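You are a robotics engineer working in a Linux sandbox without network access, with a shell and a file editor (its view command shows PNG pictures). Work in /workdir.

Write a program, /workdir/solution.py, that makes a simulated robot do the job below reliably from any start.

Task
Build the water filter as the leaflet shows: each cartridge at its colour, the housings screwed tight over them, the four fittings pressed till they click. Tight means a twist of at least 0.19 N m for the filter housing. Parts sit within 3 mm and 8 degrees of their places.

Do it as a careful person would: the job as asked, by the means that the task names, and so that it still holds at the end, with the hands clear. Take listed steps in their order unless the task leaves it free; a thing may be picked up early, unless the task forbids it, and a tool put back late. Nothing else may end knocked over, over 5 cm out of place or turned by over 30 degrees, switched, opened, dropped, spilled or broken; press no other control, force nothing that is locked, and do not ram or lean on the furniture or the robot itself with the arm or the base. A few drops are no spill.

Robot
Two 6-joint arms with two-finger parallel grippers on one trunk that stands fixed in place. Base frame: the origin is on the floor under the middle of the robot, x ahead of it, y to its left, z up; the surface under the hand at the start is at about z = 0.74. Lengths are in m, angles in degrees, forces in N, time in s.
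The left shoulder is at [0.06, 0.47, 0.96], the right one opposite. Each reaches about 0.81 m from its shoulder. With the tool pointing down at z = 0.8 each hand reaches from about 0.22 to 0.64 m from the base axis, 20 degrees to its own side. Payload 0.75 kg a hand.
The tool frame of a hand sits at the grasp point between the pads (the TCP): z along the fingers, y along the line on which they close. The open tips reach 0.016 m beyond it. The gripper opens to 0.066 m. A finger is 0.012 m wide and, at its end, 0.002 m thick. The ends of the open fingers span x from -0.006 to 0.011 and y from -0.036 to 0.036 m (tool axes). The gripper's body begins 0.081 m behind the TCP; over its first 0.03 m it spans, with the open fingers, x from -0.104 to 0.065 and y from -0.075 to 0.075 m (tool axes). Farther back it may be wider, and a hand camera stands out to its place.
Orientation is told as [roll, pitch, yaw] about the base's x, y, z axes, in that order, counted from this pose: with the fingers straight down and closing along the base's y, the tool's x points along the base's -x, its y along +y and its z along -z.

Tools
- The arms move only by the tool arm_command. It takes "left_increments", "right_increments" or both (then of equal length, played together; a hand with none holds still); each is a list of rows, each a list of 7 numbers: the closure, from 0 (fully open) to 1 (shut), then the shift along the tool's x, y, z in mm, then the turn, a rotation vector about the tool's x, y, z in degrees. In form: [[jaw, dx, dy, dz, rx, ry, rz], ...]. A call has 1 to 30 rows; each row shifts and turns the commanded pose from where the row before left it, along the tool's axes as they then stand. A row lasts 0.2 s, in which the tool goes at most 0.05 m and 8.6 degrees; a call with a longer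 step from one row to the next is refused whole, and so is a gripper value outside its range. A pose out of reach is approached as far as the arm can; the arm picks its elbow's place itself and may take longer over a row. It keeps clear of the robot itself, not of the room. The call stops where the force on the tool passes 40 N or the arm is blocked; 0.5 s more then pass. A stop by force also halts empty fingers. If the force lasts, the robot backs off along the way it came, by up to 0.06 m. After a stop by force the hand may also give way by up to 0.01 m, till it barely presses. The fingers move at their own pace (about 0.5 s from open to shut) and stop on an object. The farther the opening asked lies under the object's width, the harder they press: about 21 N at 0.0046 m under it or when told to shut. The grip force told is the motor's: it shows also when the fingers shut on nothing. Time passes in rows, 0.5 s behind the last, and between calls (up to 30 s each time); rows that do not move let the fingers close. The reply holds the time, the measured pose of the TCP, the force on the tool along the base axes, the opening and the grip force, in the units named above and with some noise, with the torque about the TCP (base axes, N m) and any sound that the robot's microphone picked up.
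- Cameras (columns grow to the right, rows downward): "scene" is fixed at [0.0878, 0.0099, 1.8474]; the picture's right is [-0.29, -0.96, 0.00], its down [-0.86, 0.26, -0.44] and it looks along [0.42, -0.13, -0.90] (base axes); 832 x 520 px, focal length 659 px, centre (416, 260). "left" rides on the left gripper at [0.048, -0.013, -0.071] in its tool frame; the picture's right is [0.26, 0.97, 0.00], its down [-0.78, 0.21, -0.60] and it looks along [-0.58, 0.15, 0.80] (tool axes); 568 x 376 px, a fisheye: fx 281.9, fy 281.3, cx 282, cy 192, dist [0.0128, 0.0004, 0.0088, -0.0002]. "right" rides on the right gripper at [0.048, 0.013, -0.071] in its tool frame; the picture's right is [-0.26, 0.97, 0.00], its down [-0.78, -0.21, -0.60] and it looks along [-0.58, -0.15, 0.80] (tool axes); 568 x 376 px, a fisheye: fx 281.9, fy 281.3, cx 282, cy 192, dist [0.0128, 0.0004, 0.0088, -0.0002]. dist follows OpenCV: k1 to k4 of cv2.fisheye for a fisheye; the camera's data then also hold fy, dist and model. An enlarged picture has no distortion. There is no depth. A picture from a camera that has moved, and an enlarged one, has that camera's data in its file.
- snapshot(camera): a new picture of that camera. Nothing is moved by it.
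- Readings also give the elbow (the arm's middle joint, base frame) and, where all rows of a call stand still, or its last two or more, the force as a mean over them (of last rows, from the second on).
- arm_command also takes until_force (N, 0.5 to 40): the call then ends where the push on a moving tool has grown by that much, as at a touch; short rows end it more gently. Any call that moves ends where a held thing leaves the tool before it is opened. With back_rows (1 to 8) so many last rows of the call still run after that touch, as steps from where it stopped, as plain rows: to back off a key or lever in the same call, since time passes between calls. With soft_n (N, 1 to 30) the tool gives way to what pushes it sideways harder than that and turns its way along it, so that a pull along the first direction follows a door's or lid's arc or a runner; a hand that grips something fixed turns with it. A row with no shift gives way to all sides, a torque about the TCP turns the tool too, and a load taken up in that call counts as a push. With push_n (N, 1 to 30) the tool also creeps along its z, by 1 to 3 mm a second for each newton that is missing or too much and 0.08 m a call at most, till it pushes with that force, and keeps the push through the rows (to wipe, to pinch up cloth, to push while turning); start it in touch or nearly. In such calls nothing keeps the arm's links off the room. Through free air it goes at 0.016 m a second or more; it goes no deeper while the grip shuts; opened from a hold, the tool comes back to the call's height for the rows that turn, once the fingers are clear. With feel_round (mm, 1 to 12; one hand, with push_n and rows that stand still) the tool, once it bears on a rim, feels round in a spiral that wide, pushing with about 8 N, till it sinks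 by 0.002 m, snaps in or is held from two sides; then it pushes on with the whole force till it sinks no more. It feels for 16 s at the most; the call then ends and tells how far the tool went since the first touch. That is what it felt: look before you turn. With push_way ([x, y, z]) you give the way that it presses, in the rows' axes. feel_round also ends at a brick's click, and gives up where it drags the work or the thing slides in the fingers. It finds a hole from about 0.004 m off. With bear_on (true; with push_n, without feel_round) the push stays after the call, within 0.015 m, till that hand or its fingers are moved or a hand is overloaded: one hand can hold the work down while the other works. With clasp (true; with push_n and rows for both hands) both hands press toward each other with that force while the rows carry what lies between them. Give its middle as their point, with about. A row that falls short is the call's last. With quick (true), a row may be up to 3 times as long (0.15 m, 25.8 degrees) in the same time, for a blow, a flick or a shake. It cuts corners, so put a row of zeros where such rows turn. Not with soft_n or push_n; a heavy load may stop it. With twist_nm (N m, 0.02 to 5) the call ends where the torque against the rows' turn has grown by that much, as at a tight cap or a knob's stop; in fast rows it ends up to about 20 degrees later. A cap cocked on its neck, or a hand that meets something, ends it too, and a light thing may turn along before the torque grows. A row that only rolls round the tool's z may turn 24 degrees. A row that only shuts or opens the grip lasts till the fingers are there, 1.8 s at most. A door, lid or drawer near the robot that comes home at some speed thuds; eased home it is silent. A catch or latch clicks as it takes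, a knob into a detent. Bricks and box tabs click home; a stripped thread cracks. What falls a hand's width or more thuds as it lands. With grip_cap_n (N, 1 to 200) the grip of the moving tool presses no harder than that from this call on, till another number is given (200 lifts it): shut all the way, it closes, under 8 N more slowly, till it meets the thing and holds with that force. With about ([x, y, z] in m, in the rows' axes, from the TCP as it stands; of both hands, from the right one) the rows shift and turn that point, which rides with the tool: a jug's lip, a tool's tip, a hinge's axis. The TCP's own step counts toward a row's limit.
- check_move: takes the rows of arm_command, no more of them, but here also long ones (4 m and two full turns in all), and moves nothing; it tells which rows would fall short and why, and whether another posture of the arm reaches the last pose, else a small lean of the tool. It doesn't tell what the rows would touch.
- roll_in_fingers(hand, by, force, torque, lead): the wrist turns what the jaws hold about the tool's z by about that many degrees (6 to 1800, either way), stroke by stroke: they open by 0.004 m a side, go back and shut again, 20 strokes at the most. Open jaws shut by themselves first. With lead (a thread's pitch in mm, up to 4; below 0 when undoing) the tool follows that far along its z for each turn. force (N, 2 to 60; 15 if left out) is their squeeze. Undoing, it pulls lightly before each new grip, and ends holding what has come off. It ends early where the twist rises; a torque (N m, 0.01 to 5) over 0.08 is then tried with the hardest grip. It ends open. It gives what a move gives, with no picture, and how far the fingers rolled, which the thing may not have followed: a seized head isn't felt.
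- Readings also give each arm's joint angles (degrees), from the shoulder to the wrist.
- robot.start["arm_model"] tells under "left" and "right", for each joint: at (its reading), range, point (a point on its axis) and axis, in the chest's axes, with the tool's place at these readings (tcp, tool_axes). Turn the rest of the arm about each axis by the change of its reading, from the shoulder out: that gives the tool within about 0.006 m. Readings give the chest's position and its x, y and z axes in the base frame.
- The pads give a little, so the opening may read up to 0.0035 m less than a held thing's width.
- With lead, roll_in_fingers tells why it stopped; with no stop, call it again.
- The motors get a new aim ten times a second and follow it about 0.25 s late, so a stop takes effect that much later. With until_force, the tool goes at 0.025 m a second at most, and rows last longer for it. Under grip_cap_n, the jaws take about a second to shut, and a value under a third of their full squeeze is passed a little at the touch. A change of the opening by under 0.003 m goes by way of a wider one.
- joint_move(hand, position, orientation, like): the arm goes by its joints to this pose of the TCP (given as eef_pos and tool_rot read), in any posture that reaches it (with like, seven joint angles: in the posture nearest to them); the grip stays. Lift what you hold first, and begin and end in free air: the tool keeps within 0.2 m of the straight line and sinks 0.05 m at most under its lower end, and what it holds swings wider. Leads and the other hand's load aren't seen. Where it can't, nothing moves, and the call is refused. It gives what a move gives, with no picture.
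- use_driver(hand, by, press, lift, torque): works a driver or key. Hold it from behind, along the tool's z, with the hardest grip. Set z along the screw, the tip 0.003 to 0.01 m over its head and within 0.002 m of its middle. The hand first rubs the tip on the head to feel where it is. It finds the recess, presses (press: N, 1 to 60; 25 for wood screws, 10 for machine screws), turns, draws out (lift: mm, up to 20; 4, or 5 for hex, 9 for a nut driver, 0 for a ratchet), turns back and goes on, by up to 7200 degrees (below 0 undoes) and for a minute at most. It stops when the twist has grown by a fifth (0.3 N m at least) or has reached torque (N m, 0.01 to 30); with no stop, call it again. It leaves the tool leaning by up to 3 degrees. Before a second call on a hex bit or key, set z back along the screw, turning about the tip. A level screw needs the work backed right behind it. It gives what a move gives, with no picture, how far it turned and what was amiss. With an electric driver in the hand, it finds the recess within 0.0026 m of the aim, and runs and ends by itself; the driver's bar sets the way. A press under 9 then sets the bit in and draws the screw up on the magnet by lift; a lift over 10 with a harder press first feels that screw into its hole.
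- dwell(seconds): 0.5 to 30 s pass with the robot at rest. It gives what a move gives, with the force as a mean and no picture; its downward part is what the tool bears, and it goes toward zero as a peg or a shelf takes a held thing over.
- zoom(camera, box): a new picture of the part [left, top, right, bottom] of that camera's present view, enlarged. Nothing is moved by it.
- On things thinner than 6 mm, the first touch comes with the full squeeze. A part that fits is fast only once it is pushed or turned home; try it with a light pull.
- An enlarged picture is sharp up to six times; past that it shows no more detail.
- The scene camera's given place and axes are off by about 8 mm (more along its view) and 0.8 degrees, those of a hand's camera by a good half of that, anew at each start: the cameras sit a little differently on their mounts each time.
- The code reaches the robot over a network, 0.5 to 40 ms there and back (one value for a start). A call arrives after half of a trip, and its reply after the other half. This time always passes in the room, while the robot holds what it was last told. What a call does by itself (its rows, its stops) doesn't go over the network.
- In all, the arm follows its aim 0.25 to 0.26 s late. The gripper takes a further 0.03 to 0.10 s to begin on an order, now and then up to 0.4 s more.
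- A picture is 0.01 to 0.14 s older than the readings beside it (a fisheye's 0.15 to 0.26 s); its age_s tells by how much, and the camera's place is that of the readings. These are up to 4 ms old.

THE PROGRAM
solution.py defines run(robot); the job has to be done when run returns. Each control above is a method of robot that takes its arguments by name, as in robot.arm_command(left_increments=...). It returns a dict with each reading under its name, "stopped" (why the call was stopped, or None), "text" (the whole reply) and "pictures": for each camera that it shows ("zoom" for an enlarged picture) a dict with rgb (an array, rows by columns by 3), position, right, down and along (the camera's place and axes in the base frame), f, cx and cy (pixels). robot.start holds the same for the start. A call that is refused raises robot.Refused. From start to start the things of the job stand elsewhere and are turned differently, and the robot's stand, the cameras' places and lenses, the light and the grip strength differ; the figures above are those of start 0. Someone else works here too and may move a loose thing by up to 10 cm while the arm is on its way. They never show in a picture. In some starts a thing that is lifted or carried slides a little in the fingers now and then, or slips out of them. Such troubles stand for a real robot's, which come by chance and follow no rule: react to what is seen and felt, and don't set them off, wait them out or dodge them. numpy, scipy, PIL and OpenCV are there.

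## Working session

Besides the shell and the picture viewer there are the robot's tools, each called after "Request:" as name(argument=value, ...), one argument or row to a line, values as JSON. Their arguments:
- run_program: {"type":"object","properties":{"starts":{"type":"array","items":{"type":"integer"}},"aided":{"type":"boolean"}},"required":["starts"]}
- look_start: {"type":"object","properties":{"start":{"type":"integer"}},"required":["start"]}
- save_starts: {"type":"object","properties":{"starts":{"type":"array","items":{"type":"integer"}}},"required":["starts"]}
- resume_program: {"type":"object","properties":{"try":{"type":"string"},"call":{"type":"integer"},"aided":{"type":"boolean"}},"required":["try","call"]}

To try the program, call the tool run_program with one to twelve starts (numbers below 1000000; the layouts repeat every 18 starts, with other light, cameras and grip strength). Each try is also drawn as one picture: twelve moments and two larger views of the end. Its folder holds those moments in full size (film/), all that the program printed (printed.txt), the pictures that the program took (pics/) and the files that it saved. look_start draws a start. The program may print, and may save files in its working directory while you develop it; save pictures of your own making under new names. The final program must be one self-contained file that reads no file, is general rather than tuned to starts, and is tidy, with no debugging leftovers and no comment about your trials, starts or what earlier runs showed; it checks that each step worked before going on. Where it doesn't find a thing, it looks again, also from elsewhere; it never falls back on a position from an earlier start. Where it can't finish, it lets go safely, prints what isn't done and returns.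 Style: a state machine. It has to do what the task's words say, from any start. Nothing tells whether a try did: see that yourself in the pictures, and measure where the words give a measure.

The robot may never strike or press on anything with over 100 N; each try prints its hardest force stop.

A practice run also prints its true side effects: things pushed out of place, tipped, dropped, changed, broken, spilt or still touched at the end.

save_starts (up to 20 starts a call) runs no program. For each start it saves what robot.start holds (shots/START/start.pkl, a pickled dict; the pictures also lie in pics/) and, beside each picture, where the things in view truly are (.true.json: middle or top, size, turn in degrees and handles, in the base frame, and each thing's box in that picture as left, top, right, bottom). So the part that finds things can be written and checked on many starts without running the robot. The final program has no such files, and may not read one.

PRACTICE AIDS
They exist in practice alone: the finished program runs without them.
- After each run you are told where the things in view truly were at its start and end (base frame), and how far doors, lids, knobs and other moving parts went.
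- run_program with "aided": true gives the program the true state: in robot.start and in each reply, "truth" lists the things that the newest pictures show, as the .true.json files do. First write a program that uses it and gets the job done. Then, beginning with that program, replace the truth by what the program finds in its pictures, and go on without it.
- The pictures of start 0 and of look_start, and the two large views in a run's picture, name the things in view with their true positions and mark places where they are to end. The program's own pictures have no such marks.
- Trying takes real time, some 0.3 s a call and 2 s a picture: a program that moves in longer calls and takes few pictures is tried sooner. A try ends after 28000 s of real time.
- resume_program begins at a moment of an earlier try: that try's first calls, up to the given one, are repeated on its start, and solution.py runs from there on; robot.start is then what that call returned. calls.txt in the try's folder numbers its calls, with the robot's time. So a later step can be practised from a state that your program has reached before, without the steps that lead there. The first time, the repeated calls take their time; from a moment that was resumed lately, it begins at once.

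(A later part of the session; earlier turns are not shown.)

```bash
cd /workdir; cat src/f_arm.py src/e_belief.py src/d_parts.py
```

```text
# -------------------------------------------------------------------------------------- arms

SHOULDERS = {"left": np.array([0.06, 0.47, 0.96]), "right": np.array([0.06, -0.47, 0.96])}
UPPER_ARM, UPPER_ARM_BEND = np.hypot(0.05955, 0.3), np.arctan2(0.05955, 0.3)
FOREARM, HAND = 0.3, 0.2
STRETCH = 0.6025        # from shoulder to wrist; beyond this the arm follows poorly
WRIST_TO_TOOL = np.array([[0, 0, 1.0], [0, 1, 0], [-1, 0, 0]])
TOOL_DOWN = np.diag([-1.0, 1, -1])
JOINT_LOW = np.array([-100, -60, 31, -125, 14, -165]) * DEG
JOINT_HIGH = np.array([100, 69, 160, 125, 120, 165]) * DEG
FRICTION = np.array([[0.13, 0.42, 0.42, 0.16, 0.17, 0.18], [0, 0.78, 0, 0, 0, 0]]) * DEG       # at rest, and per unit of load
SAG = np.array([0, -1.37, -0.6, -4, -1, 0]) * DEG
STIFFNESS = np.array([165.0, 230, 280, 60, 170, 11])          # N m per radian
OPEN = 0.066


def chain(shoulder, angles):
    """The tool pose at these joint angles, and each joint's axis and a point on it."""
    waist = rot_z(angles[0])
    elbow = shoulder + waist @ rot_y(angles[1] + UPPER_ARM_BEND) @ (UP * UPPER_ARM)
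    forearm = waist @ rot_y(angles[1] + angles[2] - np.pi / 2)
    wrist = elbow + forearm[:, 0] * FOREARM
    hand = forearm @ rot_x(angles[3]) @ rot_y(angles[4])
    tool = hand @ rot_x(angles[5]) @ WRIST_TO_TOOL
    axes = np.array([UP, waist[:, 1], waist[:, 1], forearm[:, 0], hand[:, 1], hand[:, 0]])
    return frame(tool, wrist + tool[:, 2] * HAND), axes, np.array([shoulder, shoulder, elbow, wrist, wrist, wrist])


def joint_angles(shoulder, poses, stretch=STRETCH):
    """Joint angles for tool poses, with the elbow up, the wrist bent forward and no farther out than this."""
    tool = poses[..., :3, :3]
    x, y, z = np.moveaxis(poses[..., :3, 3] - tool[..., 2] * HAND - shoulder, -1, 0)
    waist, out = np.arctan2(y, x), np.hypot(x, y)
    span = np.hypot(out, z)
    out, z, span = (length * np.minimum(stretch / span, 1) for length in (out, z, span))
    rise = np.arctan2(z, out) + np.arccos(np.clip((UPPER_ARM ** 2 + span ** 2 - FOREARM ** 2) / (2 * UPPER_ARM * span), -1, 1))
    pitch = np.arctan2(UPPER_ARM * np.sin(rise) - z, out - UPPER_ARM * np.cos(rise))
    ahead = np.stack([np.cos(waist) * np.cos(pitch), np.sin(waist) * np.cos(pitch), -np.sin(pitch)], -1)
    left = np.stack([-np.sin(waist), np.cos(waist), 0 * waist], -1)
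    wrist = np.stack([ahead, left, np.cross(ahead, left)], -2) @ tool @ WRIST_TO_TOOL.T
    lift = np.pi / 2 - rise - UPPER_ARM_BEND
    return np.stack([waist, lift, pitch + np.pi / 2 - lift, np.arctan2(wrist[..., 1, 0], -wrist[..., 2, 0]),
                     np.arccos(np.clip(wrist[..., 0, 0], -1, 1)), np.arctan2(wrist[..., 0, 1], wrist[..., 0, 2])], -1)


def joint_margin(angles):
    return np.minimum(angles - JOINT_LOW, JOINT_HIGH - angles).min(-1)


def play(angles):
    """The least and the greatest lead of the motors' aim at which the joints stay at these angles."""
    tool, axes, places = chain(np.zeros(3), angles)
    masses = np.array([places[2], places[3], apply(tool, (0, 0, -0.1))])
    shares = np.array([[1, 0.6, 1]] * 2 + [[0, 0.6, 1]] + [[0, 0, 1]] * 3)
    loads = np.sum(shares * np.sum(np.cross(UP, masses - places[:, None]) * axes[:, None], -1), 1)
    return SAG * loads + np.outer((-1, 1), FRICTION[0] + FRICTION[1] * np.abs(loads))


def drive(aims, rest=0, **options):
    """Leads each arm's motors through its aims, all together.  False: they were stopped or fell short."""
    stations = {arm: arm.stations(way) for arm, way in aims.items()}
    count = max(map(len, stations.values())) - 1 + rest
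    stations = {arm: way + way[-1:] * (count + 1 - len(way)) for arm, way in stations.items()}
    for first in range(0, count, 30):
        pieces = {arm: way[first:first + 31] for arm, way in stations.items()}
        rows = {arm.side + "_increments": arm.rows(piece) for arm, piece in pieces.items()}
        reply = next(iter(aims)).robot.arm_command(**rows, **options)
        arrived = not reply["stopped"] and "out of reach" not in reply["text"]
        for arm, piece in pieces.items():
            arm.take(reply)
            arm.aim, arm.aim_known = (piece[-1], arm.aim_known) if arrived else (arm.readings, False)
        if not arrived:
            return False
    return True


class Arm:
    """One arm: its calibration, and motion that makes up for the friction in its joints."""

    CALIBRATION = np.diag([*(np.array([0.8, 0.6, 0.5, 2, 1.5, 2]) * DEG), *[2.5 * MM] * 3])
    SLACK = spread(0.5 * MM, tilt=0.15 * DEG)

    def __init__(self, robot, belief, side):
        self.robot, self.belief, self.side = robot, belief, side
        self.errors = np.zeros(15)      # joint offsets, shift of the shoulder, unexplained twist
        self.slots = belief.enrol(self, 15)
        self.slack_slots = slice(self.slots.start + 9, self.slots.stop)
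        belief.fade(slice(self.slots.start, self.slack_slots.start), 0.0, self.CALIBRATION)
        belief.fade(self.slack_slots, 0.0, self.SLACK)
        self.trim = np.zeros((2, 6))    # what the joints' play differs from the usual near this posture
        self.jaw, self.held, self.readings = 0.0, None, None
        self.calibrated = self.clicked = False
        self.take(robot.start)
        self.aim = self.readings                # what the motors were last told
        self.aim_known = False
        self.lens = robot.start["pictures"][side]
        self.mount = inverse(self.read_pose(robot.start)) @ camera_pose(self.lens)
        doubt = twist_map(np.zeros(3), np.zeros(3), self.mount[:3, :3]) @ spread(2.7 * MM, 4.5 * MM, 0.3 * DEG)
        self.camera = Camera(belief, self.mount, doubt, self)

    # -- where the tool is

    def read_pose(self, reply):
        turn = Rotation.from_euler("xyz", reply[self.side + "_tool_rot"], degrees=True).as_matrix()
        return frame(turn @ TOOL_DOWN, reply[self.side + "_eef_pos"])

    def take(self, reply):
        self.reply, self.gap = reply, reply[self.side + "_finger_gap"]
        for line in reply["text"].splitlines():
            for sound in re.findall("snap|click|pop", line) if line.startswith("heard") else []:
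                self.clicked = sound != "pop"
        self.note(self.read_pose(reply))

    def note(self, read_pose):
        readings = joint_angles(SHOULDERS[self.side], read_pose, np.inf)
        if self.readings is not None:
            share = np.exp(-norm(wrap(readings - self.readings)) / 0.8)
            self.errors[9:] *= share
            self.trim *= share
            self.belief.fade(self.slack_slots, share, self.SLACK * np.sqrt(1 - share ** 2))
        self.readings = readings

    @property
    def shoulder(self):
        return SHOULDERS[self.side] + self.errors[6:9]

    @property
    def angles(self):
        return self.readings + self.errors[:6]

    @property
    def pose(self):
        return self.tool_at(self.angles)

    def tool_at(self, angles):
        pose = chain(self.shoulder, angles)[0]
        return moved(pose, self.errors[9:], pose[:3, 3])

    def solve(self, pose):
        return joint_angles(self.shoulder, moved(pose, -self.errors[9:], pose[:3, 3]))

    def joint_twists(self, point):
        _, axes, places = chain(self.shoulder, self.angles)
        return np.vstack([np.cross(axes, point - places).T, axes.T])

    def jacobian(self, point):
        jacobian = np.zeros((6, Belief.SIZE))
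        slack = twist_map(self.pose[:3, 3], point, np.eye(3))
        jacobian[:, self.slots] = np.hstack([self.joint_twists(point), np.eye(6, 3), slack])
        return jacobian

    def correct(self, step):
        self.errors += step

    @property
    def force(self):
        return np.array(self.reply[self.side + "_contact_force"])

    @property
    def twist(self):
        """The torque that resists a turn about the tool's z."""
        return -self.pose[:3, 2] @ self.reply[self.side + "_wrist_torque"]

    # -- motion

    def reset_aim(self):
        """Rows only shift the motors' aim; this sets it outright."""
        aim = self.readings + play(self.readings).mean(0)
        pose = chain(SHOULDERS[self.side], aim)[0]
        turn = Rotation.from_matrix(pose[:3, :3] @ TOOL_DOWN).as_euler("xyz", degrees=True)
        try:
            self.take(self.robot.joint_move(hand=self.side, position=pose[:3, 3].tolist(), orientation=turn.tolist(),
                                            like=list(self.reply[self.side + "_joint angles"])))
        except self.robot.Refused:
            return
        self.aim_known = not self.reply["stopped"]
        self.aim = aim if self.aim_known else self.readings

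    def stations(self, aims):
        """The motors' aim now and after each row, on a way through these joint readings."""
        stations = [self.aim]
        for goal in aims:
            change = np.abs(goal - stations[-1])
            if change[:5].any():
                samples = [chain(self.shoulder, angles)[0] for angles in np.linspace(stations[-1], goal, 7)]
                strides = [np.max(np.divide(gap_between(a, b), (0.044, 8 * DEG))) for a, b in zip(samples, samples[1:])]
                count = int(max(6 * max(strides), change.max() / (11 * DEG))) + 1
            else:
                count = int(change[5] / (23 * DEG)) + 1
            stations += list(np.linspace(stations[-1], goal, count + 1)[1:])
        return stations

    def rows(self, stations):
        poses = [chain(SHOULDERS[self.side], angles)[0] for angles in stations]
        steps = [inverse(a) @ b for a, b in zip(poses, poses[1:])]
        return [[self.jaw, *np.round([*step[:3, 3] / MM, *rotvec(step[:3, :3]) / DEG], 6).tolist()] for step in steps]

    def command(self, aims, rest=0, **options):
        return drive({self: aims}, rest, **options)

    def lead_for(self, force, point):
        """How far the aim must lead the joints for the tool to exert this force at this point."""
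        return self.joint_twists(point)[:3].T @ force / STIFFNESS

    def aims(self, path, careful=False):
        """The aims that take the joints through these true angles; careful first takes up their play."""
        here, aims = self.readings, []
        low, high = np.sort(play(here) + self.trim, 0)
        side = np.clip((self.aim - here - low) / np.maximum(high - low, 1e-6), 0, 1)
        for goal in np.array(path) - self.errors[:6]:
            side = np.where(np.abs(goal - here) > 0.05 * DEG, goal > here, side)
            low, high = np.sort(play(goal) + self.trim, 0)
            lead = low + side * (high - low)
            if careful and not aims and np.abs(here + lead - self.aim).max() > 0.4 * DEG:
                aims.append(here + lead)
            aims.append(goal + lead)
            here = goal
        return aims

    def follow(self, path, rest=0, careful=False, **options):
        return self.command(self.aims(path, careful), rest, **options)

    def straight(self, goal, count):
        start = self.pose
        return [self.solve(blend(start, goal, (k + 1) / count)) for k in range(count)]

    def line(self, goal, step=0.02, rest=0, free=True, **options):
        """Moves straight to the pose, about this far in each row; in free air, it learns from the miss."""
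        angles, end = self.angles, self.solve(goal)
        distance, angle = gap_between(self.pose, goal)
        arrived = self.follow(self.straight(goal, int(max(distance / step, angle / (6 * DEG))) + 1), rest, True, **options)
        if arrived and free:
            ways = np.where(np.abs(end - angles) > 0.05 * DEG, np.sign(end - angles), 0)
            short = np.clip(end - self.angles, -0.4 * DEG, 0.4 * DEG) * np.abs(ways)
            self.trim += short * np.where([ways < 0, ways > 0], 0.75, 0.35)
        return arrived

    def settle(self, goal, tolerance, point=(0, 0, 0), tries=3):
        """Corrects the pose until this point of the tool is within the tolerance."""
        for _ in range(tries):
            if norm(apply(self.pose, point) - apply(goal, point)) < tolerance or not self.line(goal, rest=1):
                break

    def roll(self, angle, **options):
        return self.command([self.aim + np.eye(6)[5] * angle], **options)

    def grip(self, opening, **options):
        self.jaw = float(np.clip(1 - opening / OPEN, 0, 1))
        self.command([], rest=1, **options)

    def push(self, force, point, rows=3, rest=0):
        """Leans on what the tool touches, with this force at this point and no torque."""
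        lead, band = self.lead_for(force, point), play(self.readings)
        way = self.lead_for(unit(force) * 25, point)
        goal = self.readings + lead + np.clip(band.mean(0) + way, *band)
        return self.command(np.linspace(self.aim, goal, rows + 1)[1:], rest)

    # -- seeing

    def shape(self):
        """The arm's links and hand, roughly, as they hide things from the scene camera."""
        tool, _, places = chain(self.shoulder, self.angles)
        shape = Shape().hull(np.vstack([apply(tool, gripper_balls(self.gap)[0]) + 0.02 * way for way in (*np.eye(3), *-np.eye(3))]) / MM)
        for a, b in zip(places[1:4] / MM, np.array([*places[2:4], apply(tool, (0, 0, -0.1))]) / MM):
            shape.lathe([(-40, 55), (norm(b - a) + 20, 55)], a, b - a)
        return shape

    def look(self, points, least=0.2):
        """An enlarged picture from the hand camera that takes in these points."""
        local = apply(inverse(self.camera.pose), points)
        flat = np.clip(local[:, :2] / np.maximum(local[:, 2:], 0.01), (-1.3, -0.75), (1.3, 0.75))
        (u, v), half = (flat.min(0) + flat.max(0)) / 2, max(np.ptp(flat, axis=0).max() / 2, least)
        ends = np.array([(u - half, v), (u + half, v)])
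        ends *= (self.lens["f"] * np.arctan(norm(ends)) / np.maximum(norm(ends), 1e-9))[:, None]
        height, width = self.lens["rgb"].shape[:2]
        left, right = np.clip(ends[:, 0] + self.lens["cx"], 0, width).tolist()
        middle = float(np.clip(ends[:, 1].mean() + self.lens["cy"], 12, height - 12))
        picture = self.robot.zoom(camera=self.side, box=[left, middle - 10, right, middle + 10])["pictures"]["zoom"]
        self.note(camera_pose(picture) @ inverse(self.mount))
        return View(picture, self.camera)


# ------------------------------------------------------------------------------------ belief

class Belief:
    """One Gaussian over the errors of all poses and calibrations, updated from picture fits."""

    SIZE = 160

    def __init__(self):
        self.covariance = np.zeros((self.SIZE, self.SIZE))
        self.members, self.used = [], 0

    def enrol(self, member, count):
        self.members.append(member)
        self.used += count
        return slice(self.used - count, self.used)

    def fade(self, slots, share, doubt):
        """Keeps this share of the errors in the slots and adds new, independent doubt."""
        self.covariance[slots] *= share
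        self.covariance[:, slots] *= share
        self.covariance[slots, slots] += doubt @ doubt.T

    def update(self, jacobian, prior, twist, information):
        """Takes in a fitted twist, which already weighs the picture against the prior."""
        link = self.covariance @ jacobian.T
        step = link @ np.linalg.solve(prior, twist)
        self.covariance -= link @ information @ np.linalg.solve(np.eye(6) + prior @ information, link.T)
        self.covariance = (self.covariance + self.covariance.T) / 2
        self.correct(step)

    def observe(self, row, miss, doubt):
        """Takes in that one quantity, with this row of the Jacobian, is greater by so much."""
        link = self.covariance @ row
        variance = row @ link + doubt ** 2
        self.covariance -= np.outer(link, link) / variance
        self.correct(link * miss / variance)

    def correct(self, step):
        for member in self.members:
            member.correct(step[member.slots])

    def redefine(self, slots, jacobian):
        change = np.eye(self.SIZE)
        change[slots] = jacobian
        self.covariance = change @ self.covariance @ change.T


class Body:
    """Something with an uncertain pose in the frame of its parent, or of the robot."""

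    def __init__(self, belief, local, doubt, parent=None, pivot=(0, 0, 0)):
        self.belief, self.slots, self.pivot = belief, belief.enrol(self, 6), np.array(pivot, float)
        self.put(local, doubt, parent)

    def put(self, local, doubt, parent=None):
        self.local, self.parent = local, parent
        self.belief.fade(self.slots, 0.0, doubt)

    def pass_to(self, parent):
        """From now on it moves with this parent; what is known of its pose is kept."""
        local, middle = self.pose, self.middle
        jacobian = self.jacobian(middle)
        if parent is not None:
            local = inverse(parent.pose) @ local
            jacobian = twist_map(middle, middle, parent.pose[:3, :3].T) @ (jacobian - parent.jacobian(middle))
        self.belief.redefine(self.slots, jacobian)
        self.local, self.parent = local, parent

    def loosen(self, doubt):
        self.belief.fade(self.slots, 1.0, doubt)

    @property
    def pose(self):
        return self.local if self.parent is None else self.parent.pose @ self.local

    @property
    def middle(self):
        return apply(self.pose, self.pivot)

    def jacobian(self, point):
        """The body's twist about the point, per unit of each error."""
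        jacobian = np.zeros((6, Belief.SIZE)) if self.parent is None else self.parent.jacobian(point)
        axes = np.eye(3) if self.parent is None else self.parent.pose[:3, :3]
        jacobian[:, self.slots] += twist_map(self.middle, point, axes)
        return jacobian

    def correct(self, step):
        self.local = moved(self.local, step, apply(self.local, self.pivot))


class Camera(Body):
    white = np.full(3, 230.0)       # how it shows the top of the filter base


# ------------------------------------------------------------------------------------- parts

TABLE = 0.74
BOARD_THICKNESS = 9 * MM
BOSSES = [(-86, 24), (0, 24), (86, 24)]
INLET, VENT, TAP, OUTLET = (-104, -38), (-43, -38), (43, -38), (104, -38)
BASE_HEIGHT = 33.4 * MM
HOLDERS = [(-265.4, -105.6, 16.5), (-205.4, -105.6, 16.5), (205.1, -105.7, 17)]
STEM = [(0, 3.7), (1.5, 4.9), (12.4, 4.9)]


def base_shape():
    """The origin is the middle of the top; x runs from IN to OUT and y toward the housings."""
    shape = Shape().box((-130, -62, -26.5), (130, 62, 0), tone=1)
    shape.line([(130, -62, -26.5), (-130, -62, -26.5), (-130, 62, -26.5), (130, 62, -26.5), (130, -62, -26.5)])
    for place in BOSSES:
        shape.lathe([(0, 26.7), (1.7, 26.7)], (*place, 0), tone=-1)
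        shape.lathe([(0, 23.5), (9.7, 23.5)], (*place, 0))
        shape.lathe([(9.7, 6.3), (21.3, 6.3), (25.7, 3.7)], (*place, 0), tone=-1)
    for place in (INLET, VENT, OUTLET):
        shape.ring((*place, 0), 5.4, tone=-1)
    return shape.lathe([(0, 3.9), (12, 3.9), (14, 2.5)], (*TAP, 0), tone=-1)


def board_shape():
    """The origin is the middle of the top; the blocks with the holes are on its -y side."""
    shape = Shape().box((-317, -170, -9), (317, 170, 0), tone=0)
    shape.line([(317, -170, -9), (-317, -170, -9), (-317, 170, -9), (317, 170, -9), (317, -170, -9)])
    shape.box((-284.4, -124, 0), (-186.4, -86.5, 16.5), tone=0).box((179.7, -131, 0), (230.7, -80, 17), tone=0)
    for place in HOLDERS:
        shape.ring(place, 5.6, tone=-1)
    return shape


def leaflet_shape():
    """The origin is the middle of the front edge on the table; the sheet leans back toward y."""
    face = [(-210, 0, 1), (210, 0, 1), (210, 141, 264), (-210, 141, 264)]
    return Shape().hull(face + [(-210, 190, 0), (210, 190, 0)]).line(face + face[:1])


def cartridge_shape():
    return Shape().lathe([(0, 19.4), (91.2, 19.4)], creases=(0, 1)).ring((0, 0, 91.2), 8.75).ring((0, 0, 0), 8.75)


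def housing_shape():
    shape = Shape().lathe([(0, 27.6), (16, 27.6)], creases=(0, 1))
    shape.lathe([(8, 27), (101, 27), (106.8, 24.4), (110.6, 17.5)], clear=True)
    return shape.lathe([(8, 23.9), (100.8, 23.9), (105.7, 20.6)])


def stopper_shape():
    return Shape().lathe(STEM + [(15.8, 8.2), (26.4, 8.2), (28.8, 7.2)], creases=(5,))


def knob_shape():
    return Shape().lathe([(0, 12), (1, 13.15), (16.8, 13.15), (19, 11.5)])


def elbow_shape():
    shape = Shape().lathe([(0, 3.8), (1.5, 5), (13.2, 5), (13.2, 9), (37, 9), (38.9, 7.4)])
    return shape.lathe([(0, 7.5), (21.8, 7.5), (21.8, 5.8), (25, 5.8)], (0, 0, 30.1), (1, 0, 0), creases=(2,))


def spout_shape():
    shape = Shape().lathe(STEM + [(12.4, 12.45), (29.7, 12.45), (35, 5.3), (35, 4.5), (79.8, 4.5)])
    arc = [(26 - 26 * np.cos(a), 0, 79.8 + 26 * np.sin(a)) for a in np.arange(9) * np.pi / 8]
    joints = np.array(arc + [(52, 0, 71)])
    for a, b in zip(joints, joints[1:]):
        shape.lathe([(0, 4.5), (norm(b - a), 4.5)], a, b - a)
    del shape.rings[-19:-1]
    return shape


def finger_section(z):
    """Least and greatest x, inner and outer y of a shut finger at this z, in millimetres."""
    back = 16 - z
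    return -1 - 0.36 * back, 9 + 0.196 * back, 0.1 * back, 1.7 + 0.441 * back


def finger_edges(gap):
    """The edges of the fingers that a hand camera sees clearly, in the tool frame."""
    (x0, x1, y0, y1), (u0, u1, v0, v1) = finger_section(16), finger_section(-34)
    chains = [[(u0, v0, -34), (x0, y0, 16), (x1, y0, 16)], [(x1, y1, 16), (u1, v1, -34)],
              [(-8.9, v0, -34), (2.7, 1.75, -1.8), (9, v0, -34)]]
    shape = Shape()
    for side in (1, -1):
        for chain in chains:
            shape.line((np.array(chain) + (0, gap / MM / 2, 0)) * (1, side, 1))
    return shape


def finger_bodies(gap):
    shape = Shape()
    corners = [(x, y, z) for z in (16, -55) for x in finger_section(z)[:2] for y in finger_section(z)[2:]]
    for side in (1, -1):
        shape.hull((np.array(corners) + (0, gap / MM / 2, 0)) * (1, side, 1))
    return shape


def gripper_balls(gap):
    """Centres and radii of balls that fill the hand, in the tool frame, and the room each needs."""
    balls = []
    for z in (15, 9, 1, -9, -21, -35, -50, -68):
        x0, x1, y0, y1 = finger_section(max(z, -55))
        radius = (y1 - y0) / 2
        balls += [(x, side * (gap / MM / 2 + y0 + radius), z, radius, min(1 + (15 - z) / 12, 4))
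                  for x in np.linspace(x0 + 0.7 * radius, x1 - 0.7 * radius, 3) for side in (1, -1)]
    balls += [(x, y, -93, 15, 5) for x in (8, -24) for y in (-62, -31, 0, 31, 62)]
    balls += [(x, side * y, z, r, 5) for x, y, z, r in ((52, 12, -79, 17), (-98, 8, -106, 21), (-78, 8, -116, 21)) for side in (1, -1)]
    balls += [(32, 0, -92, 16, 5), (-52, 0, -115, 20, 5), (-10, 0, -127, 42, 5), (0, 0, -165, 38, 8), (0, 0, -205, 42, 8)]
    balls = np.array(balls) * MM
    return balls[:, :3], balls[:, 3], balls[:, 4]
```

```bash
cd /workdir; cat src/c_vision.py src/b_shape.py src/a_geometry.py
```

```text
# ------------------------------------------------------------------------------------ vision

class View:
    """A picture without distortion, and the camera that took it."""

    def __init__(self, picture, camera):
        self.rgb, self.camera = picture["rgb"], camera
        self.focal, self.centre = picture["f"], np.array([picture["cx"], picture["cy"]])
        self.size = np.array(self.rgb.shape[1::-1])
        self.smooth = cv2.GaussianBlur(self.rgb.astype(np.float32), (0, 0), 0.7) + 25
        self.blank = cv2.dilate(cv2.erode(np.uint8(self.rgb.max(2) == 0), np.ones((3, 3))), np.ones((13, 13))) > 0
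        self.fields, self.sweeps = {}, {}
        self.pose = camera.pose

    @property
    def eye(self):
        return self.pose[:3, 3]

    def project(self, points):
        local = (points - self.eye) @ self.pose[:3, :3]
        return local[..., :2] / np.maximum(local[..., 2:], 1e-3) * self.focal + self.centre

    def rays(self, pixels):
        flat = (np.asarray(pixels) - self.centre) / self.focal
        return np.concatenate([flat, np.ones_like(flat[..., :1])], -1) @ self.pose[:3, :3].T

    def on_level(self, pixels, height):
        rays = self.rays(pixels)
        return self.eye + rays * ((height - self.eye[2]) / rays[..., 2])[..., None]

    def contains(self, pixels, border=3):
        x, y = np.moveaxis(np.clip(pixels, 0, self.size - 1).astype(int), -1, 0)
        return np.all((pixels >= border) & (pixels < self.size - border), -1) & ~self.blank[y, x]

    def pixel_size(self, point):
        return max((point - self.eye) @ self.pose[:3, 2], 0.03) / self.focal

    def sample(self, image, pixels):
        pixels = pixels.astype(np.float32)
        return cv2.remap(image, pixels[..., 0], pixels[..., 1], cv2.INTER_LINEAR, borderMode=cv2.BORDER_REPLICATE)

    def colours(self, pixels):
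        """Brightness, redness and blueness at the pixels, as logarithms against the camera's white."""
        x, y = np.moveaxis(np.clip(pixels, 0, self.size - 1).astype(int), -1, 0)
        red, green, blue = np.moveaxis(np.log((self.smooth[y, x] - 25) / self.camera.white + 0.05), -1, 0)
        return np.stack([(red + green + blue) / 3, red - green, blue - green], -1)

    def edge_field(self, blur):
        """Thin edges as doubled-angle vectors, spread so that a line scores 1 on itself."""
        if None not in self.fields:
            gx, gy = (cv2.Sobel(self.smooth, cv2.CV_32F, *order, scale=1 / 8) for order in ((1, 0), (0, 1)))
            cos2, sin2 = np.mean(gx * gx - gy * gy, 2), np.mean(2 * gx * gy, 2)
            contrast = np.sqrt(np.mean((gx * gx + gy * gy) / self.smooth ** 2, 2))
            power = np.hypot(cos2, sin2) + 1e-12
            angle = np.arctan2(sin2, cos2) / 2
            x, y = np.meshgrid(*(np.arange(n, dtype=np.float32) for n in self.size))
            ahead, behind = (cv2.remap(power, x + k * np.cos(angle), y + k * np.sin(angle), cv2.INTER_LINEAR) for k in (1, -1))
            weight = np.clip((contrast - 0.008) / 0.022, 0, 1) * (power >= ahead) * (power >= behind)
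            self.fields[None] = np.dstack([cos2, sin2]) * (weight / power)[..., None]
        if blur not in self.fields:
            field = cv2.GaussianBlur(self.fields[None], (0, 0), blur) * np.float32(2.5 * blur)
            self.fields[blur] = field / np.maximum(norm(field), 1)[..., None]
        return self.fields[blur]

    def is_busy(self, points, radius):
        """Whether the picture has edges within this distance of each point."""
        self.edge_field(1.5)
        width = 2 * int(radius / self.pixel_size(np.median(points, axis=0))) + 5
        amount = cv2.blur(norm(self.fields[None]), (width, width)) * width
        x, y = self.project(points).astype(int).T
        return amount[y, x] > 0.9


def camera_pose(picture):
    axes = np.column_stack([picture["right"], picture["down"], picture["along"]])
    return frame(Rotation.from_matrix(axes).as_matrix(), picture["position"])


@dataclass
class Match:
    pose: np.ndarray
    support: float      # share of the visible edge points that lie on an edge of the picture
    count: int          # visible edge points
    strain: float       # how far the pose lies from the guess, in standard deviations
    information: np.ndarray

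    @property
    def merit(self):
        return self.support - 0.003 * self.strain ** 2


def spread(across, height=None, tilt=0.0, yaw=None):
    """Columns that span the uncertainty of a pose, as twists."""
    return np.diag([across, across, across if height is None else height, tilt, tilt, tilt if yaw is None else yaw])


class Fitter:
    """Fits the pose of a rigid group of shapes to the edges of one picture."""

    def __init__(self, view, members, pivot, hiders=(), roughness=0.15 * MM):
        self.view, self.members, self.pivot = view, members, np.asarray(pivot)
        self.hiders, self.roughness = hiders, roughness

    def outline(self, pose, step=5.0, border=3):
        """The edges that the camera sees; with no border, also those outside the picture."""
        view = self.view
        spacing = step * view.pixel_size(apply(pose, self.pivot))
        placed = [(shape, pose @ at) for shape, at in self.members]
        parts = []
        for i, (shape, at) in enumerate(placed):
            points, tangents, tones = shape.edges(apply(inverse(at), view.eye), spacing)
            points, tangents = apply(at, points), tangents @ at[:3, :3].T
            keep = (points - view.eye) @ view.pose[:3, 2] > 0.015
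            if border is not None:
                keep &= view.contains(view.project(points), border)
            for other, where, grow in [(*m, 0.5 * MM) for m in placed[:i] + placed[i + 1:]] + list(self.hiders):
                back = inverse(where)
                keep[keep] = ~other.hides(apply(back, view.eye), apply(back, points[keep]), grow)
            parts.append((points[keep], tangents[keep], tones[keep]))
        return [np.concatenate(column) for column in zip(*parts)]

    def directions(self, points, tangents):
        pixels = self.view.project(points)
        return pixels, unit(self.view.project(points + tangents * 1e-4) - pixels)

    def scores(self, points, tangents, twists, pivot, blur):
        """How well the outline lies on edges of the picture after each of these twists."""
        view = self.view
        turns, to_camera = rot(twists[:, 3:]), view.pose[:3, :3]
        axes = (turns.transpose(0, 2, 1) @ to_camera).astype(np.float32)
        offset = ((pivot + twists[:, :3] - view.eye) @ to_camera).astype(np.float32)
        local = (points - pivot).astype(np.float32) @ axes + offset[:, None]
        flat = local[..., :2] / np.maximum(local[..., 2:], np.float32(0.01))
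        along = tangents.astype(np.float32) @ axes
        dx, dy = (along[..., k] - flat[..., k] * along[..., 2] for k in (0, 1))
        pixels = flat * np.float32(view.focal) + view.centre.astype(np.float32)
        field = cv2.remap(view.edge_field(blur), pixels[..., 0], pixels[..., 1], cv2.INTER_NEAREST)
        return np.mean((field[..., 0] * (dy * dy - dx * dx) - field[..., 1] * 2 * dx * dy) / (dx * dx + dy * dy + 1e-9), 1)

    def slide(self, pose, places, turns, step):
        """The best poses among those with the pivot at these places and turned by these angles."""
        view, pivot, found = self.view, apply(pose, self.pivot), []
        points, tangents, _ = self.outline(pose, 3.0, None)
        chosen = np.linspace(0, len(points) - 1, min(len(points), 72)).astype(int)
        field = view.edge_field(float(np.clip(2 ** np.round(np.log2(0.55 * step / view.pixel_size(pivot))), 1, 16)))
        offsets = (view.project(places) - view.project(pivot)).astype(np.float32)
        for turn in turns:
            pixels, along = self.directions((points[chosen] - pivot) @ rot_z(turn).T + pivot, tangents[chosen] @ rot_z(turn).T)
            weights = np.column_stack([along[:, 1] ** 2 - along[:, 0] ** 2, -2 * along[:, 0] * along[:, 1]]) / len(chosen)
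            values = cv2.remap(field, offsets[:, None] + pixels.astype(np.float32), None, cv2.INTER_NEAREST)
            scores = values.reshape(len(places), -1) @ weights.ravel().astype(np.float32)
            for _ in range(3):
                best = scores.argmax()
                found.append((scores[best], turn, places[best]))
                scores[norm(places - places[best]) < 3 * step] = -1
        found.sort(key=lambda entry: -entry[0])
        return [(score, frame(rot_z(turn), place) @ shift(-pivot) @ pose) for score, turn, place in found[:8]]

    def search(self, guess, doubt, effort, keep):
        """The likeliest poses within the doubt about the guess, by a shrinking random search."""
        points, tangents, _ = self.outline(guess)
        if len(points) < 12:
            return []
        chosen = np.linspace(0, len(points) - 1, min(len(points), 120)).astype(int)
        points, tangents = points[chosen], tangents[chosen]
        pivot = apply(guess, self.pivot)
        random = np.random.default_rng(1)
        steps = random.standard_normal((int(3000 * effort), doubt.shape[1])) * 1.2
        steps[0] = 0
        slopes = (self.slopes(points, self.directions(points, tangents)[1], pivot) @ doubt)
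        values, vectors = np.linalg.eigh(slopes.T @ slopes / len(points))
        pixels = np.sqrt(np.maximum(values, 1e-9))
        blurs = [blur for blur in (12, 6, 3) if blur < pixels.max() * 0.6] + [1.5]
        for blur in blurs:
            for _ in range(2):
                merit = self.scores(points, tangents, steps @ doubt.T, pivot, blur) - 0.004 * np.sum(steps ** 2, 1)
                order = np.argsort(-merit)
                best = self.distinct(steps[order[:400]], vectors * pixels, blur, 24)
                stride = vectors * np.minimum(blur * 0.7 / pixels, 0.7)
                steps = np.vstack([best, np.repeat(best, 36, 0) + random.standard_normal((36 * len(best), len(pixels))) @ stride.T])
        return [moved(guess, doubt @ step, pivot) for step in self.distinct(best, vectors * pixels, 3.0, keep)]

    @staticmethod
    def distinct(steps, metric, apart, count):
        places, kept = steps @ metric, []
        free = np.ones(len(steps), bool)
        while free.any() and len(kept) < count:
            kept.append(np.argmax(free))
            free &= norm(places - places[kept[-1]]) > apart
        return steps[kept]

    def slopes(self, points, along, pivot):
        """Pixels by which each edge point moves across its edge, per unit of twist."""
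        view = self.view
        local = (points - view.eye) @ view.pose[:3, :3]
        across = np.column_stack([-along[:, 1], along[:, 0]])
        rate = np.column_stack([across, -np.sum(across * local[:, :2], 1) / local[:, 2]]) * (view.focal / local[:, 2:])
        rate = rate @ view.pose[:3, :3].T
        return np.hstack([rate, np.cross(points - pivot, rate)])

    def offsets(self, pixels, along, tones, reach):
        """For each edge point, how far across it the picture's edge lies, and how clear it is."""
        across = np.column_stack([-along[:, 1], along[:, 0]])
        steps = np.arange(-reach - 2, reach + 2.1, 0.5)
        grid = pixels[:, None] + across[:, None] * steps[:, None]
        profile = sum(self.view.sample(self.view.smooth, grid + k * along[:, None]) for k in (-1.5, 0, 1.5)) / 3
        rise = (profile[:, 4:] - profile[:, :-4]) / 2
        steep = norm(rise)
        clear = norm(rise / profile[:, 2:-2])[:, 1:-1] / np.sqrt(3)
        fits = (rise[:, 1:-1] @ np.float32([0.25, 0.25, 0.5])) * tones[:, None] <= 0
        left, middle, right = steep[:, :-2], steep[:, 1:-1], steep[:, 2:]
        peak = (middle >= left) & (middle > right) & fits & (clear > 0.01)
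        merit = peak * np.minimum(clear, 0.15) ** 0.7 * np.exp(-(steps[3:-3] / (reach + 0.5)) ** 2)
        best = np.arange(len(pixels)), merit.argmax(1)
        left, middle, right, found = left[best], middle[best], right[best], merit[best] > 0
        offset = steps[3:-3][best[1]] + 0.25 * (left - right) / np.minimum(left - 2 * middle + right, -1e-9)
        return np.where(found, offset, 0), found * np.minimum(clear[best] / 0.035, 1)

    def refine(self, start, guess, doubt, reaches=(5, 3, 2)):
        """Weighs the edges near the outline against the doubt; the outline may swell or shrink a little."""
        pivot = apply(guess, self.pivot)
        step = np.linalg.lstsq(doubt, twist_between(guess, start, pivot), rcond=None)[0]
        pose = moved(guess, doubt @ step, pivot)
        noise = max(0.45, 0.7 * self.roughness / self.view.pixel_size(pivot))
        for reach in reaches:
            points, tangents, tones = self.outline(pose)
            if len(points) < 12:
                return Match(pose, 0.0, len(points), 0.0, np.zeros((6, 6)))
            pixels, along = self.directions(points, tangents)
            reach *= max(1.0, noise / 0.7)
            offset, clear = self.offsets(pixels, along, tones, reach)
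            slopes = np.column_stack([self.slopes(points, along, apply(pose, self.pivot)), np.full(len(points), 1.2 * noise)])
            rates, change = np.hstack([slopes[:, :6] @ doubt, slopes[:, 6:]]), np.zeros(len(step) + 1)
            for width in (2.0, 1.3, 0.9, 0.7):
                miss = (offset - rates @ change) / (width * reach)
                weight = clear * np.maximum(1 - miss ** 2, 0) ** 2 / noise ** 2 * min(1, 16 / len(points))
                normal = rates.T @ (rates * weight[:, None]) + np.eye(len(change))
                change = np.linalg.solve(normal, rates.T @ (weight * offset) - np.append(step, 0))
            step = step + change[:-1]
            pose = moved(guess, doubt @ step, pivot)
        support = np.mean(clear * np.exp(-0.5 * ((offset - rates @ change) / (2 * noise)) ** 2))
        full = slopes.T @ (slopes * weight[:, None])
        information = full[:6, :6] - np.outer(full[6, :6], full[6, :6]) / (full[6, 6] + 1)
        return Match(pose, support, len(points), np.hypot(norm(step), change[-1]), information)

    def fit(self, guess, doubt, effort=1.0, keep=3):
        matches = [self.refine(start, guess, doubt) for start in self.search(guess, doubt, effort, keep)]
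        if not matches:
            return Match(guess, 0.0, 0, 0.0, np.zeros((6, 6)))
        best = max(matches, key=lambda match: match.merit)
        return self.refine(best.pose, guess, doubt, (3, 2))


# ------------------------------------------------------------------------------ shape models

class Shape:
    """A body of cones and convex hulls, with the edges by which a picture shows it.

    Sizes are given in millimetres.  An edge's tone is +1 where the body is brighter than what
    lies beside it, -1 where it is darker and 0 where that is not known.
    """

    def __init__(self):
        self.cones, self.opaque, self.hulls, self.rings, self.lines = [], [], [], [], []
        self.points = np.zeros((0, 3))      # spread over the surface

    def lathe(self, profile, origin=(0, 0, 0), axis=UP, tone=0, creases=(), shown=True, clear=False):
        """Adds a body of revolution; profile lists (height, radius) from its foot upward."""
        origin, axis = np.array(origin) * MM, unit(np.array(axis, float))
        profile = np.array([(profile[0][0], 0), *profile, (profile[-1][0], 0)]) * MM
        normals = unit(np.diff(profile, axis=0)[:, ::-1] * [-1, 1])
        for (h0, r0), (h1, r1) in zip(profile, profile[1:]):
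            if h1 > h0:
                self.cones.append((origin + axis * h0, axis, h1 - h0, r0, r1, tone if shown else None))
                self.opaque += [] if clear else self.cones[-1:]
                for share in np.linspace(0, 1, int((h1 - h0) / 0.02) + 2):
                    rim = circle(axis, 12 if r0 > 0.008 else 6)[0] * (r0 + (r1 - r0) * share)
                    self.points = np.vstack([self.points, origin + axis * (h0 + (h1 - h0) * share) + rim])
        for i, (height, radius) in enumerate(profile[1:-1]):
            below, above = normals[i], normals[i + 1]
            convex = below[0] * above[1] - below[1] * above[0] < 0
            if shown and (convex or i in creases):
                self.rings.append((origin + axis * height, axis, radius, tone, (below, above), i in creases))
        return self

    def ring(self, centre, radius, tone=0, axis=UP):
        self.rings.append((np.array(centre) * MM, np.array(axis, float), radius * MM, tone, None, True))
        return self

    def line(self, corners, tone=0):
        """Adds a chain of edges, with the body on their left as seen from outside."""
        corners = np.array(corners) * MM
        self.lines += [(a, b, tone) for a, b in zip(corners, corners[1:])]
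        return self

    def hull(self, corners):
        planes = ConvexHull(np.array(corners) * MM).equations
        self.hulls.append(np.unique(planes.round(7), axis=0))
        self.points = np.vstack([self.points, np.array(corners) * MM])
        return self

    def box(self, low, high, tone=None):
        (x0, y0, z0), (x1, y1, z1) = low, high
        self.hull([(x, y, z) for x in (x0, x1) for y in (y0, y1) for z in (z0, z1)])
        if tone is not None:
            self.line([(x0, y0, z1), (x1, y0, z1), (x1, y1, z1), (x0, y1, z1), (x0, y0, z1)], tone)
        return self

    def edges(self, eye, spacing):
        """Points, tangents and tones of the edges that an eye at this place sees."""
        parts = []
        lines = list(self.lines)
        for foot, axis, length, r0, r1, tone in self.cones:
            to_eye = eye - foot
            across = to_eye - axis * (to_eye @ axis)
            cosine = (r0 + (r1 - r0) / length * (to_eye @ axis)) / max(norm(across), 1e-9)
            if tone is not None and abs(cosine) < 1:
                across = unit(across)
                for side in (1, -1):
                    out = across * cosine + cross(axis, across) * side * np.sqrt(1 - cosine ** 2)
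                    ends = (foot + out * r0, foot + axis * length + out * r1)
                    lines.append((*ends[::side], tone))
        for a, b, tone in lines:
            count = int(norm(b - a) / spacing + 0.5)
            shares = (np.arange(count)[:, None] + 0.5) / max(count, 1)
            parts.append((a + (b - a) * shares, np.tile(unit(b - a), (count, 1)), np.full(count, tone)))
        for centre, axis, radius, tone, faces, crease in self.rings:
            count = max(8, int(2 * np.pi * radius / spacing))
            out, tangents = circle(axis, count)
            points = centre + out * radius
            tones, keep = np.full(count, tone), np.ones(count, bool)
            if faces is not None:
                below, above = (np.sum((n[0] * axis + n[1] * out) * (eye - points), 1) > 0 for n in faces)
                tangents[below & ~above] *= -1
                tones[below & above] = 0
                keep = (below != above) | (below & above & crease)
            parts.append((points[keep], tangents[keep], tones[keep]))
        points, tangents, tones = (np.concatenate(column) for column in zip(*parts))
        seen = ~self.hides(eye, points + unit(eye - points) * 0.3 * MM, -0.1 * MM)
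        return points[seen], tangents[seen], tones[seen]

    def hides(self, eye, points, grow):
        """Which of the points the body, grown by this much, hides from the eye."""
        rays = points - eye
        hidden = np.zeros(len(points), bool)
        for foot, axis, length, r0, r1, _ in self.opaque:
            start, slope = eye - foot, (r1 - r0) / length
            h0, climb = start @ axis, rays @ axis
            climb = np.where(np.abs(climb) < 1e-9, 1e-9, climb)
            pad = max(grow, 0)
            ends = (-pad - h0) / climb, (length + pad - h0) / climb
            near, far = np.maximum(np.minimum(*ends), 0), np.minimum(np.maximum(*ends), 1)
            radius = r0 + grow + slope * h0
            a = np.sum(rays * rays, 1) - climb ** 2 * (1 + slope ** 2)
            b = rays @ start - climb * (h0 + slope * radius)
            c = start @ start - h0 ** 2 - radius ** 2
            vertex = np.clip(-b / np.where(np.abs(a) < 1e-12, 1e-12, a), near, far)
            least = np.minimum.reduce([(a * t + 2 * b) * t + c for t in (near, far, vertex)])
            hidden |= (near < far) & (least < 0)
        for planes in self.hulls:
            rate = rays @ planes[:, :3].T
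            rate = np.where(np.abs(rate) < 1e-12, 1e-12, rate)
            entry = (grow - planes[:, 3] - planes[:, :3] @ eye) / rate
            near = np.where(rate < 0, entry, 0).max(1, initial=0)
            far = np.where(rate > 0, entry, 1).min(1, initial=1)
            hidden |= near < far
        return hidden

    def distance(self, points):
        """About how far each point is from the body; negative inside."""
        least = np.full(points.shape[:-1], np.inf)
        for foot, axis, length, r0, r1, _ in self.cones:
            offset = points - foot
            height = offset @ axis
            radial = np.sqrt(np.maximum(np.sum(offset * offset, -1) - height ** 2, 0))
            side = radial - r0 - (r1 - r0) * np.clip(height / length, 0, 1)
            end = np.maximum(-height, height - length)
            outside = np.hypot(np.maximum(side, 0), np.maximum(end, 0))
            least = np.minimum(least, outside + np.minimum(np.maximum(side, end), 0))
        for planes in self.hulls:
            least = np.minimum(least, (points @ planes[:, :3].T + planes[:, 3]).max(-1))
        return least
"""Builds the water filter with two arms, as a state machine over what the cameras show.

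Every part has a shape model.  The scene camera finds the parts, the hand cameras measure each
part against the fingers or against the filter base, and a planner picks grasps that are in reach
and clear of everything else.  Lengths are in metres, angles in radians, poses are 4 x 4 matrices.
"""
import os
import re

os.environ.setdefault("OPENBLAS_NUM_THREADS", "1")

from contextlib import contextmanager
from dataclasses import dataclass

import cv2
import numpy as np
from scipy.sparse.csgraph import dijkstra
from scipy.spatial import ConvexHull
from scipy.spatial.transform import Rotation

cv2.setNumThreads(1)

DEG = np.pi / 180
MM = 1e-3
UP = np.array([0.0, 0.0, 1.0])


# ---------------------------------------------------------------------------------- geometry

def rot_x(a):
    c, s = np.cos(a), np.sin(a)
    return np.array([[1, 0, 0], [0, c, -s], [0, s, c]])


def rot_y(a):
    c, s = np.cos(a), np.sin(a)
    return np.array([[c, 0, s], [0, 1, 0], [-s, 0, c]])


def rot_z(a):
    c, s = np.cos(a), np.sin(a)
    return np.array([[c, -s, 0], [s, c, 0], [0, 0, 1]])


def rot(vector):
    return Rotation.from_rotvec(vector).as_matrix()


def rotvec(matrix):
    return Rotation.from_matrix(matrix).as_rotvec()


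def frame(rotation=None, origin=(0, 0, 0)):
    pose = np.eye(4)
    if rotation is not None:
        pose[:3, :3] = rotation
    pose[:3, 3] = origin
    return pose


def shift(vector):
    return frame(None, vector)


def inverse(pose):
    return frame(pose[:3, :3].T, -pose[:3, :3].T @ pose[:3, 3])


def apply(pose, points):
    return np.asarray(points) @ pose[:3, :3].T + pose[:3, 3]


def norm(vectors):
    return np.sqrt(np.einsum("...k,...k", vectors, vectors))


def unit(vectors):
    return vectors / np.maximum(norm(vectors), 1e-12)[..., None]


def cross(a, b):
    return np.array([a[1] * b[2] - a[2] * b[1], a[2] * b[0] - a[0] * b[2], a[0] * b[1] - a[1] * b[0]])


def circle(axis, count):
    """Directions all round the axis, and the tangents there."""
    angles = np.arange(count)[:, None] * 2 * np.pi / count
    first = unit(cross(axis, (0.3, 0.8, 0.5)))
    second = cross(axis, first)
    return np.cos(angles) * first + np.sin(angles) * second, np.cos(angles) * second - np.sin(angles) * first


def angle_between(a, b):
    return np.arccos(np.clip(unit(a) @ unit(b), -1, 1))


def wrap(angle):
    return (angle + np.pi) % (2 * np.pi) - np.pi


def heading(vector):
    return np.arctan2(vector[1], vector[0])


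def turn_onto(a, b):
    """The least rotation that takes direction a to direction b."""
    return rot(unit(cross(a, b)) * angle_between(a, b))


def moved(pose, twist, pivot):
    """The pose, turned by twist[3:] about the pivot and shifted by twist[:3]."""
    turn = rot(twist[3:])
    return frame(turn, pivot + twist[:3] - turn @ pivot) @ pose


def twist_between(a, b, pivot):
    """The twist about the pivot that takes pose a to pose b."""
    change = b @ inverse(a)
    return np.concatenate([apply(change, pivot) - pivot, rotvec(change[:3, :3])])


def twist_map(origin, point, axes):
    """Turns a twist about the origin, given in these axes, into a twist about the point."""
    return np.block([[axes, np.cross(axes.T, point - origin).T], [np.zeros((3, 3)), axes]])


def blend(a, b, share):
    turn = rotvec(a[:3, :3].T @ b[:3, :3])
    return frame(a[:3, :3] @ rot(turn * share), a[:3, 3] + (b[:3, 3] - a[:3, 3]) * share)


def gap_between(a, b):
    """Distance and angle from one pose to another."""
    cosine = (np.sum(a[:3, :3] * b[:3, :3]) - 1) / 2
    return norm(a[:3, 3] - b[:3, 3]), np.arccos(np.clip(cosine, -1, 1))
```

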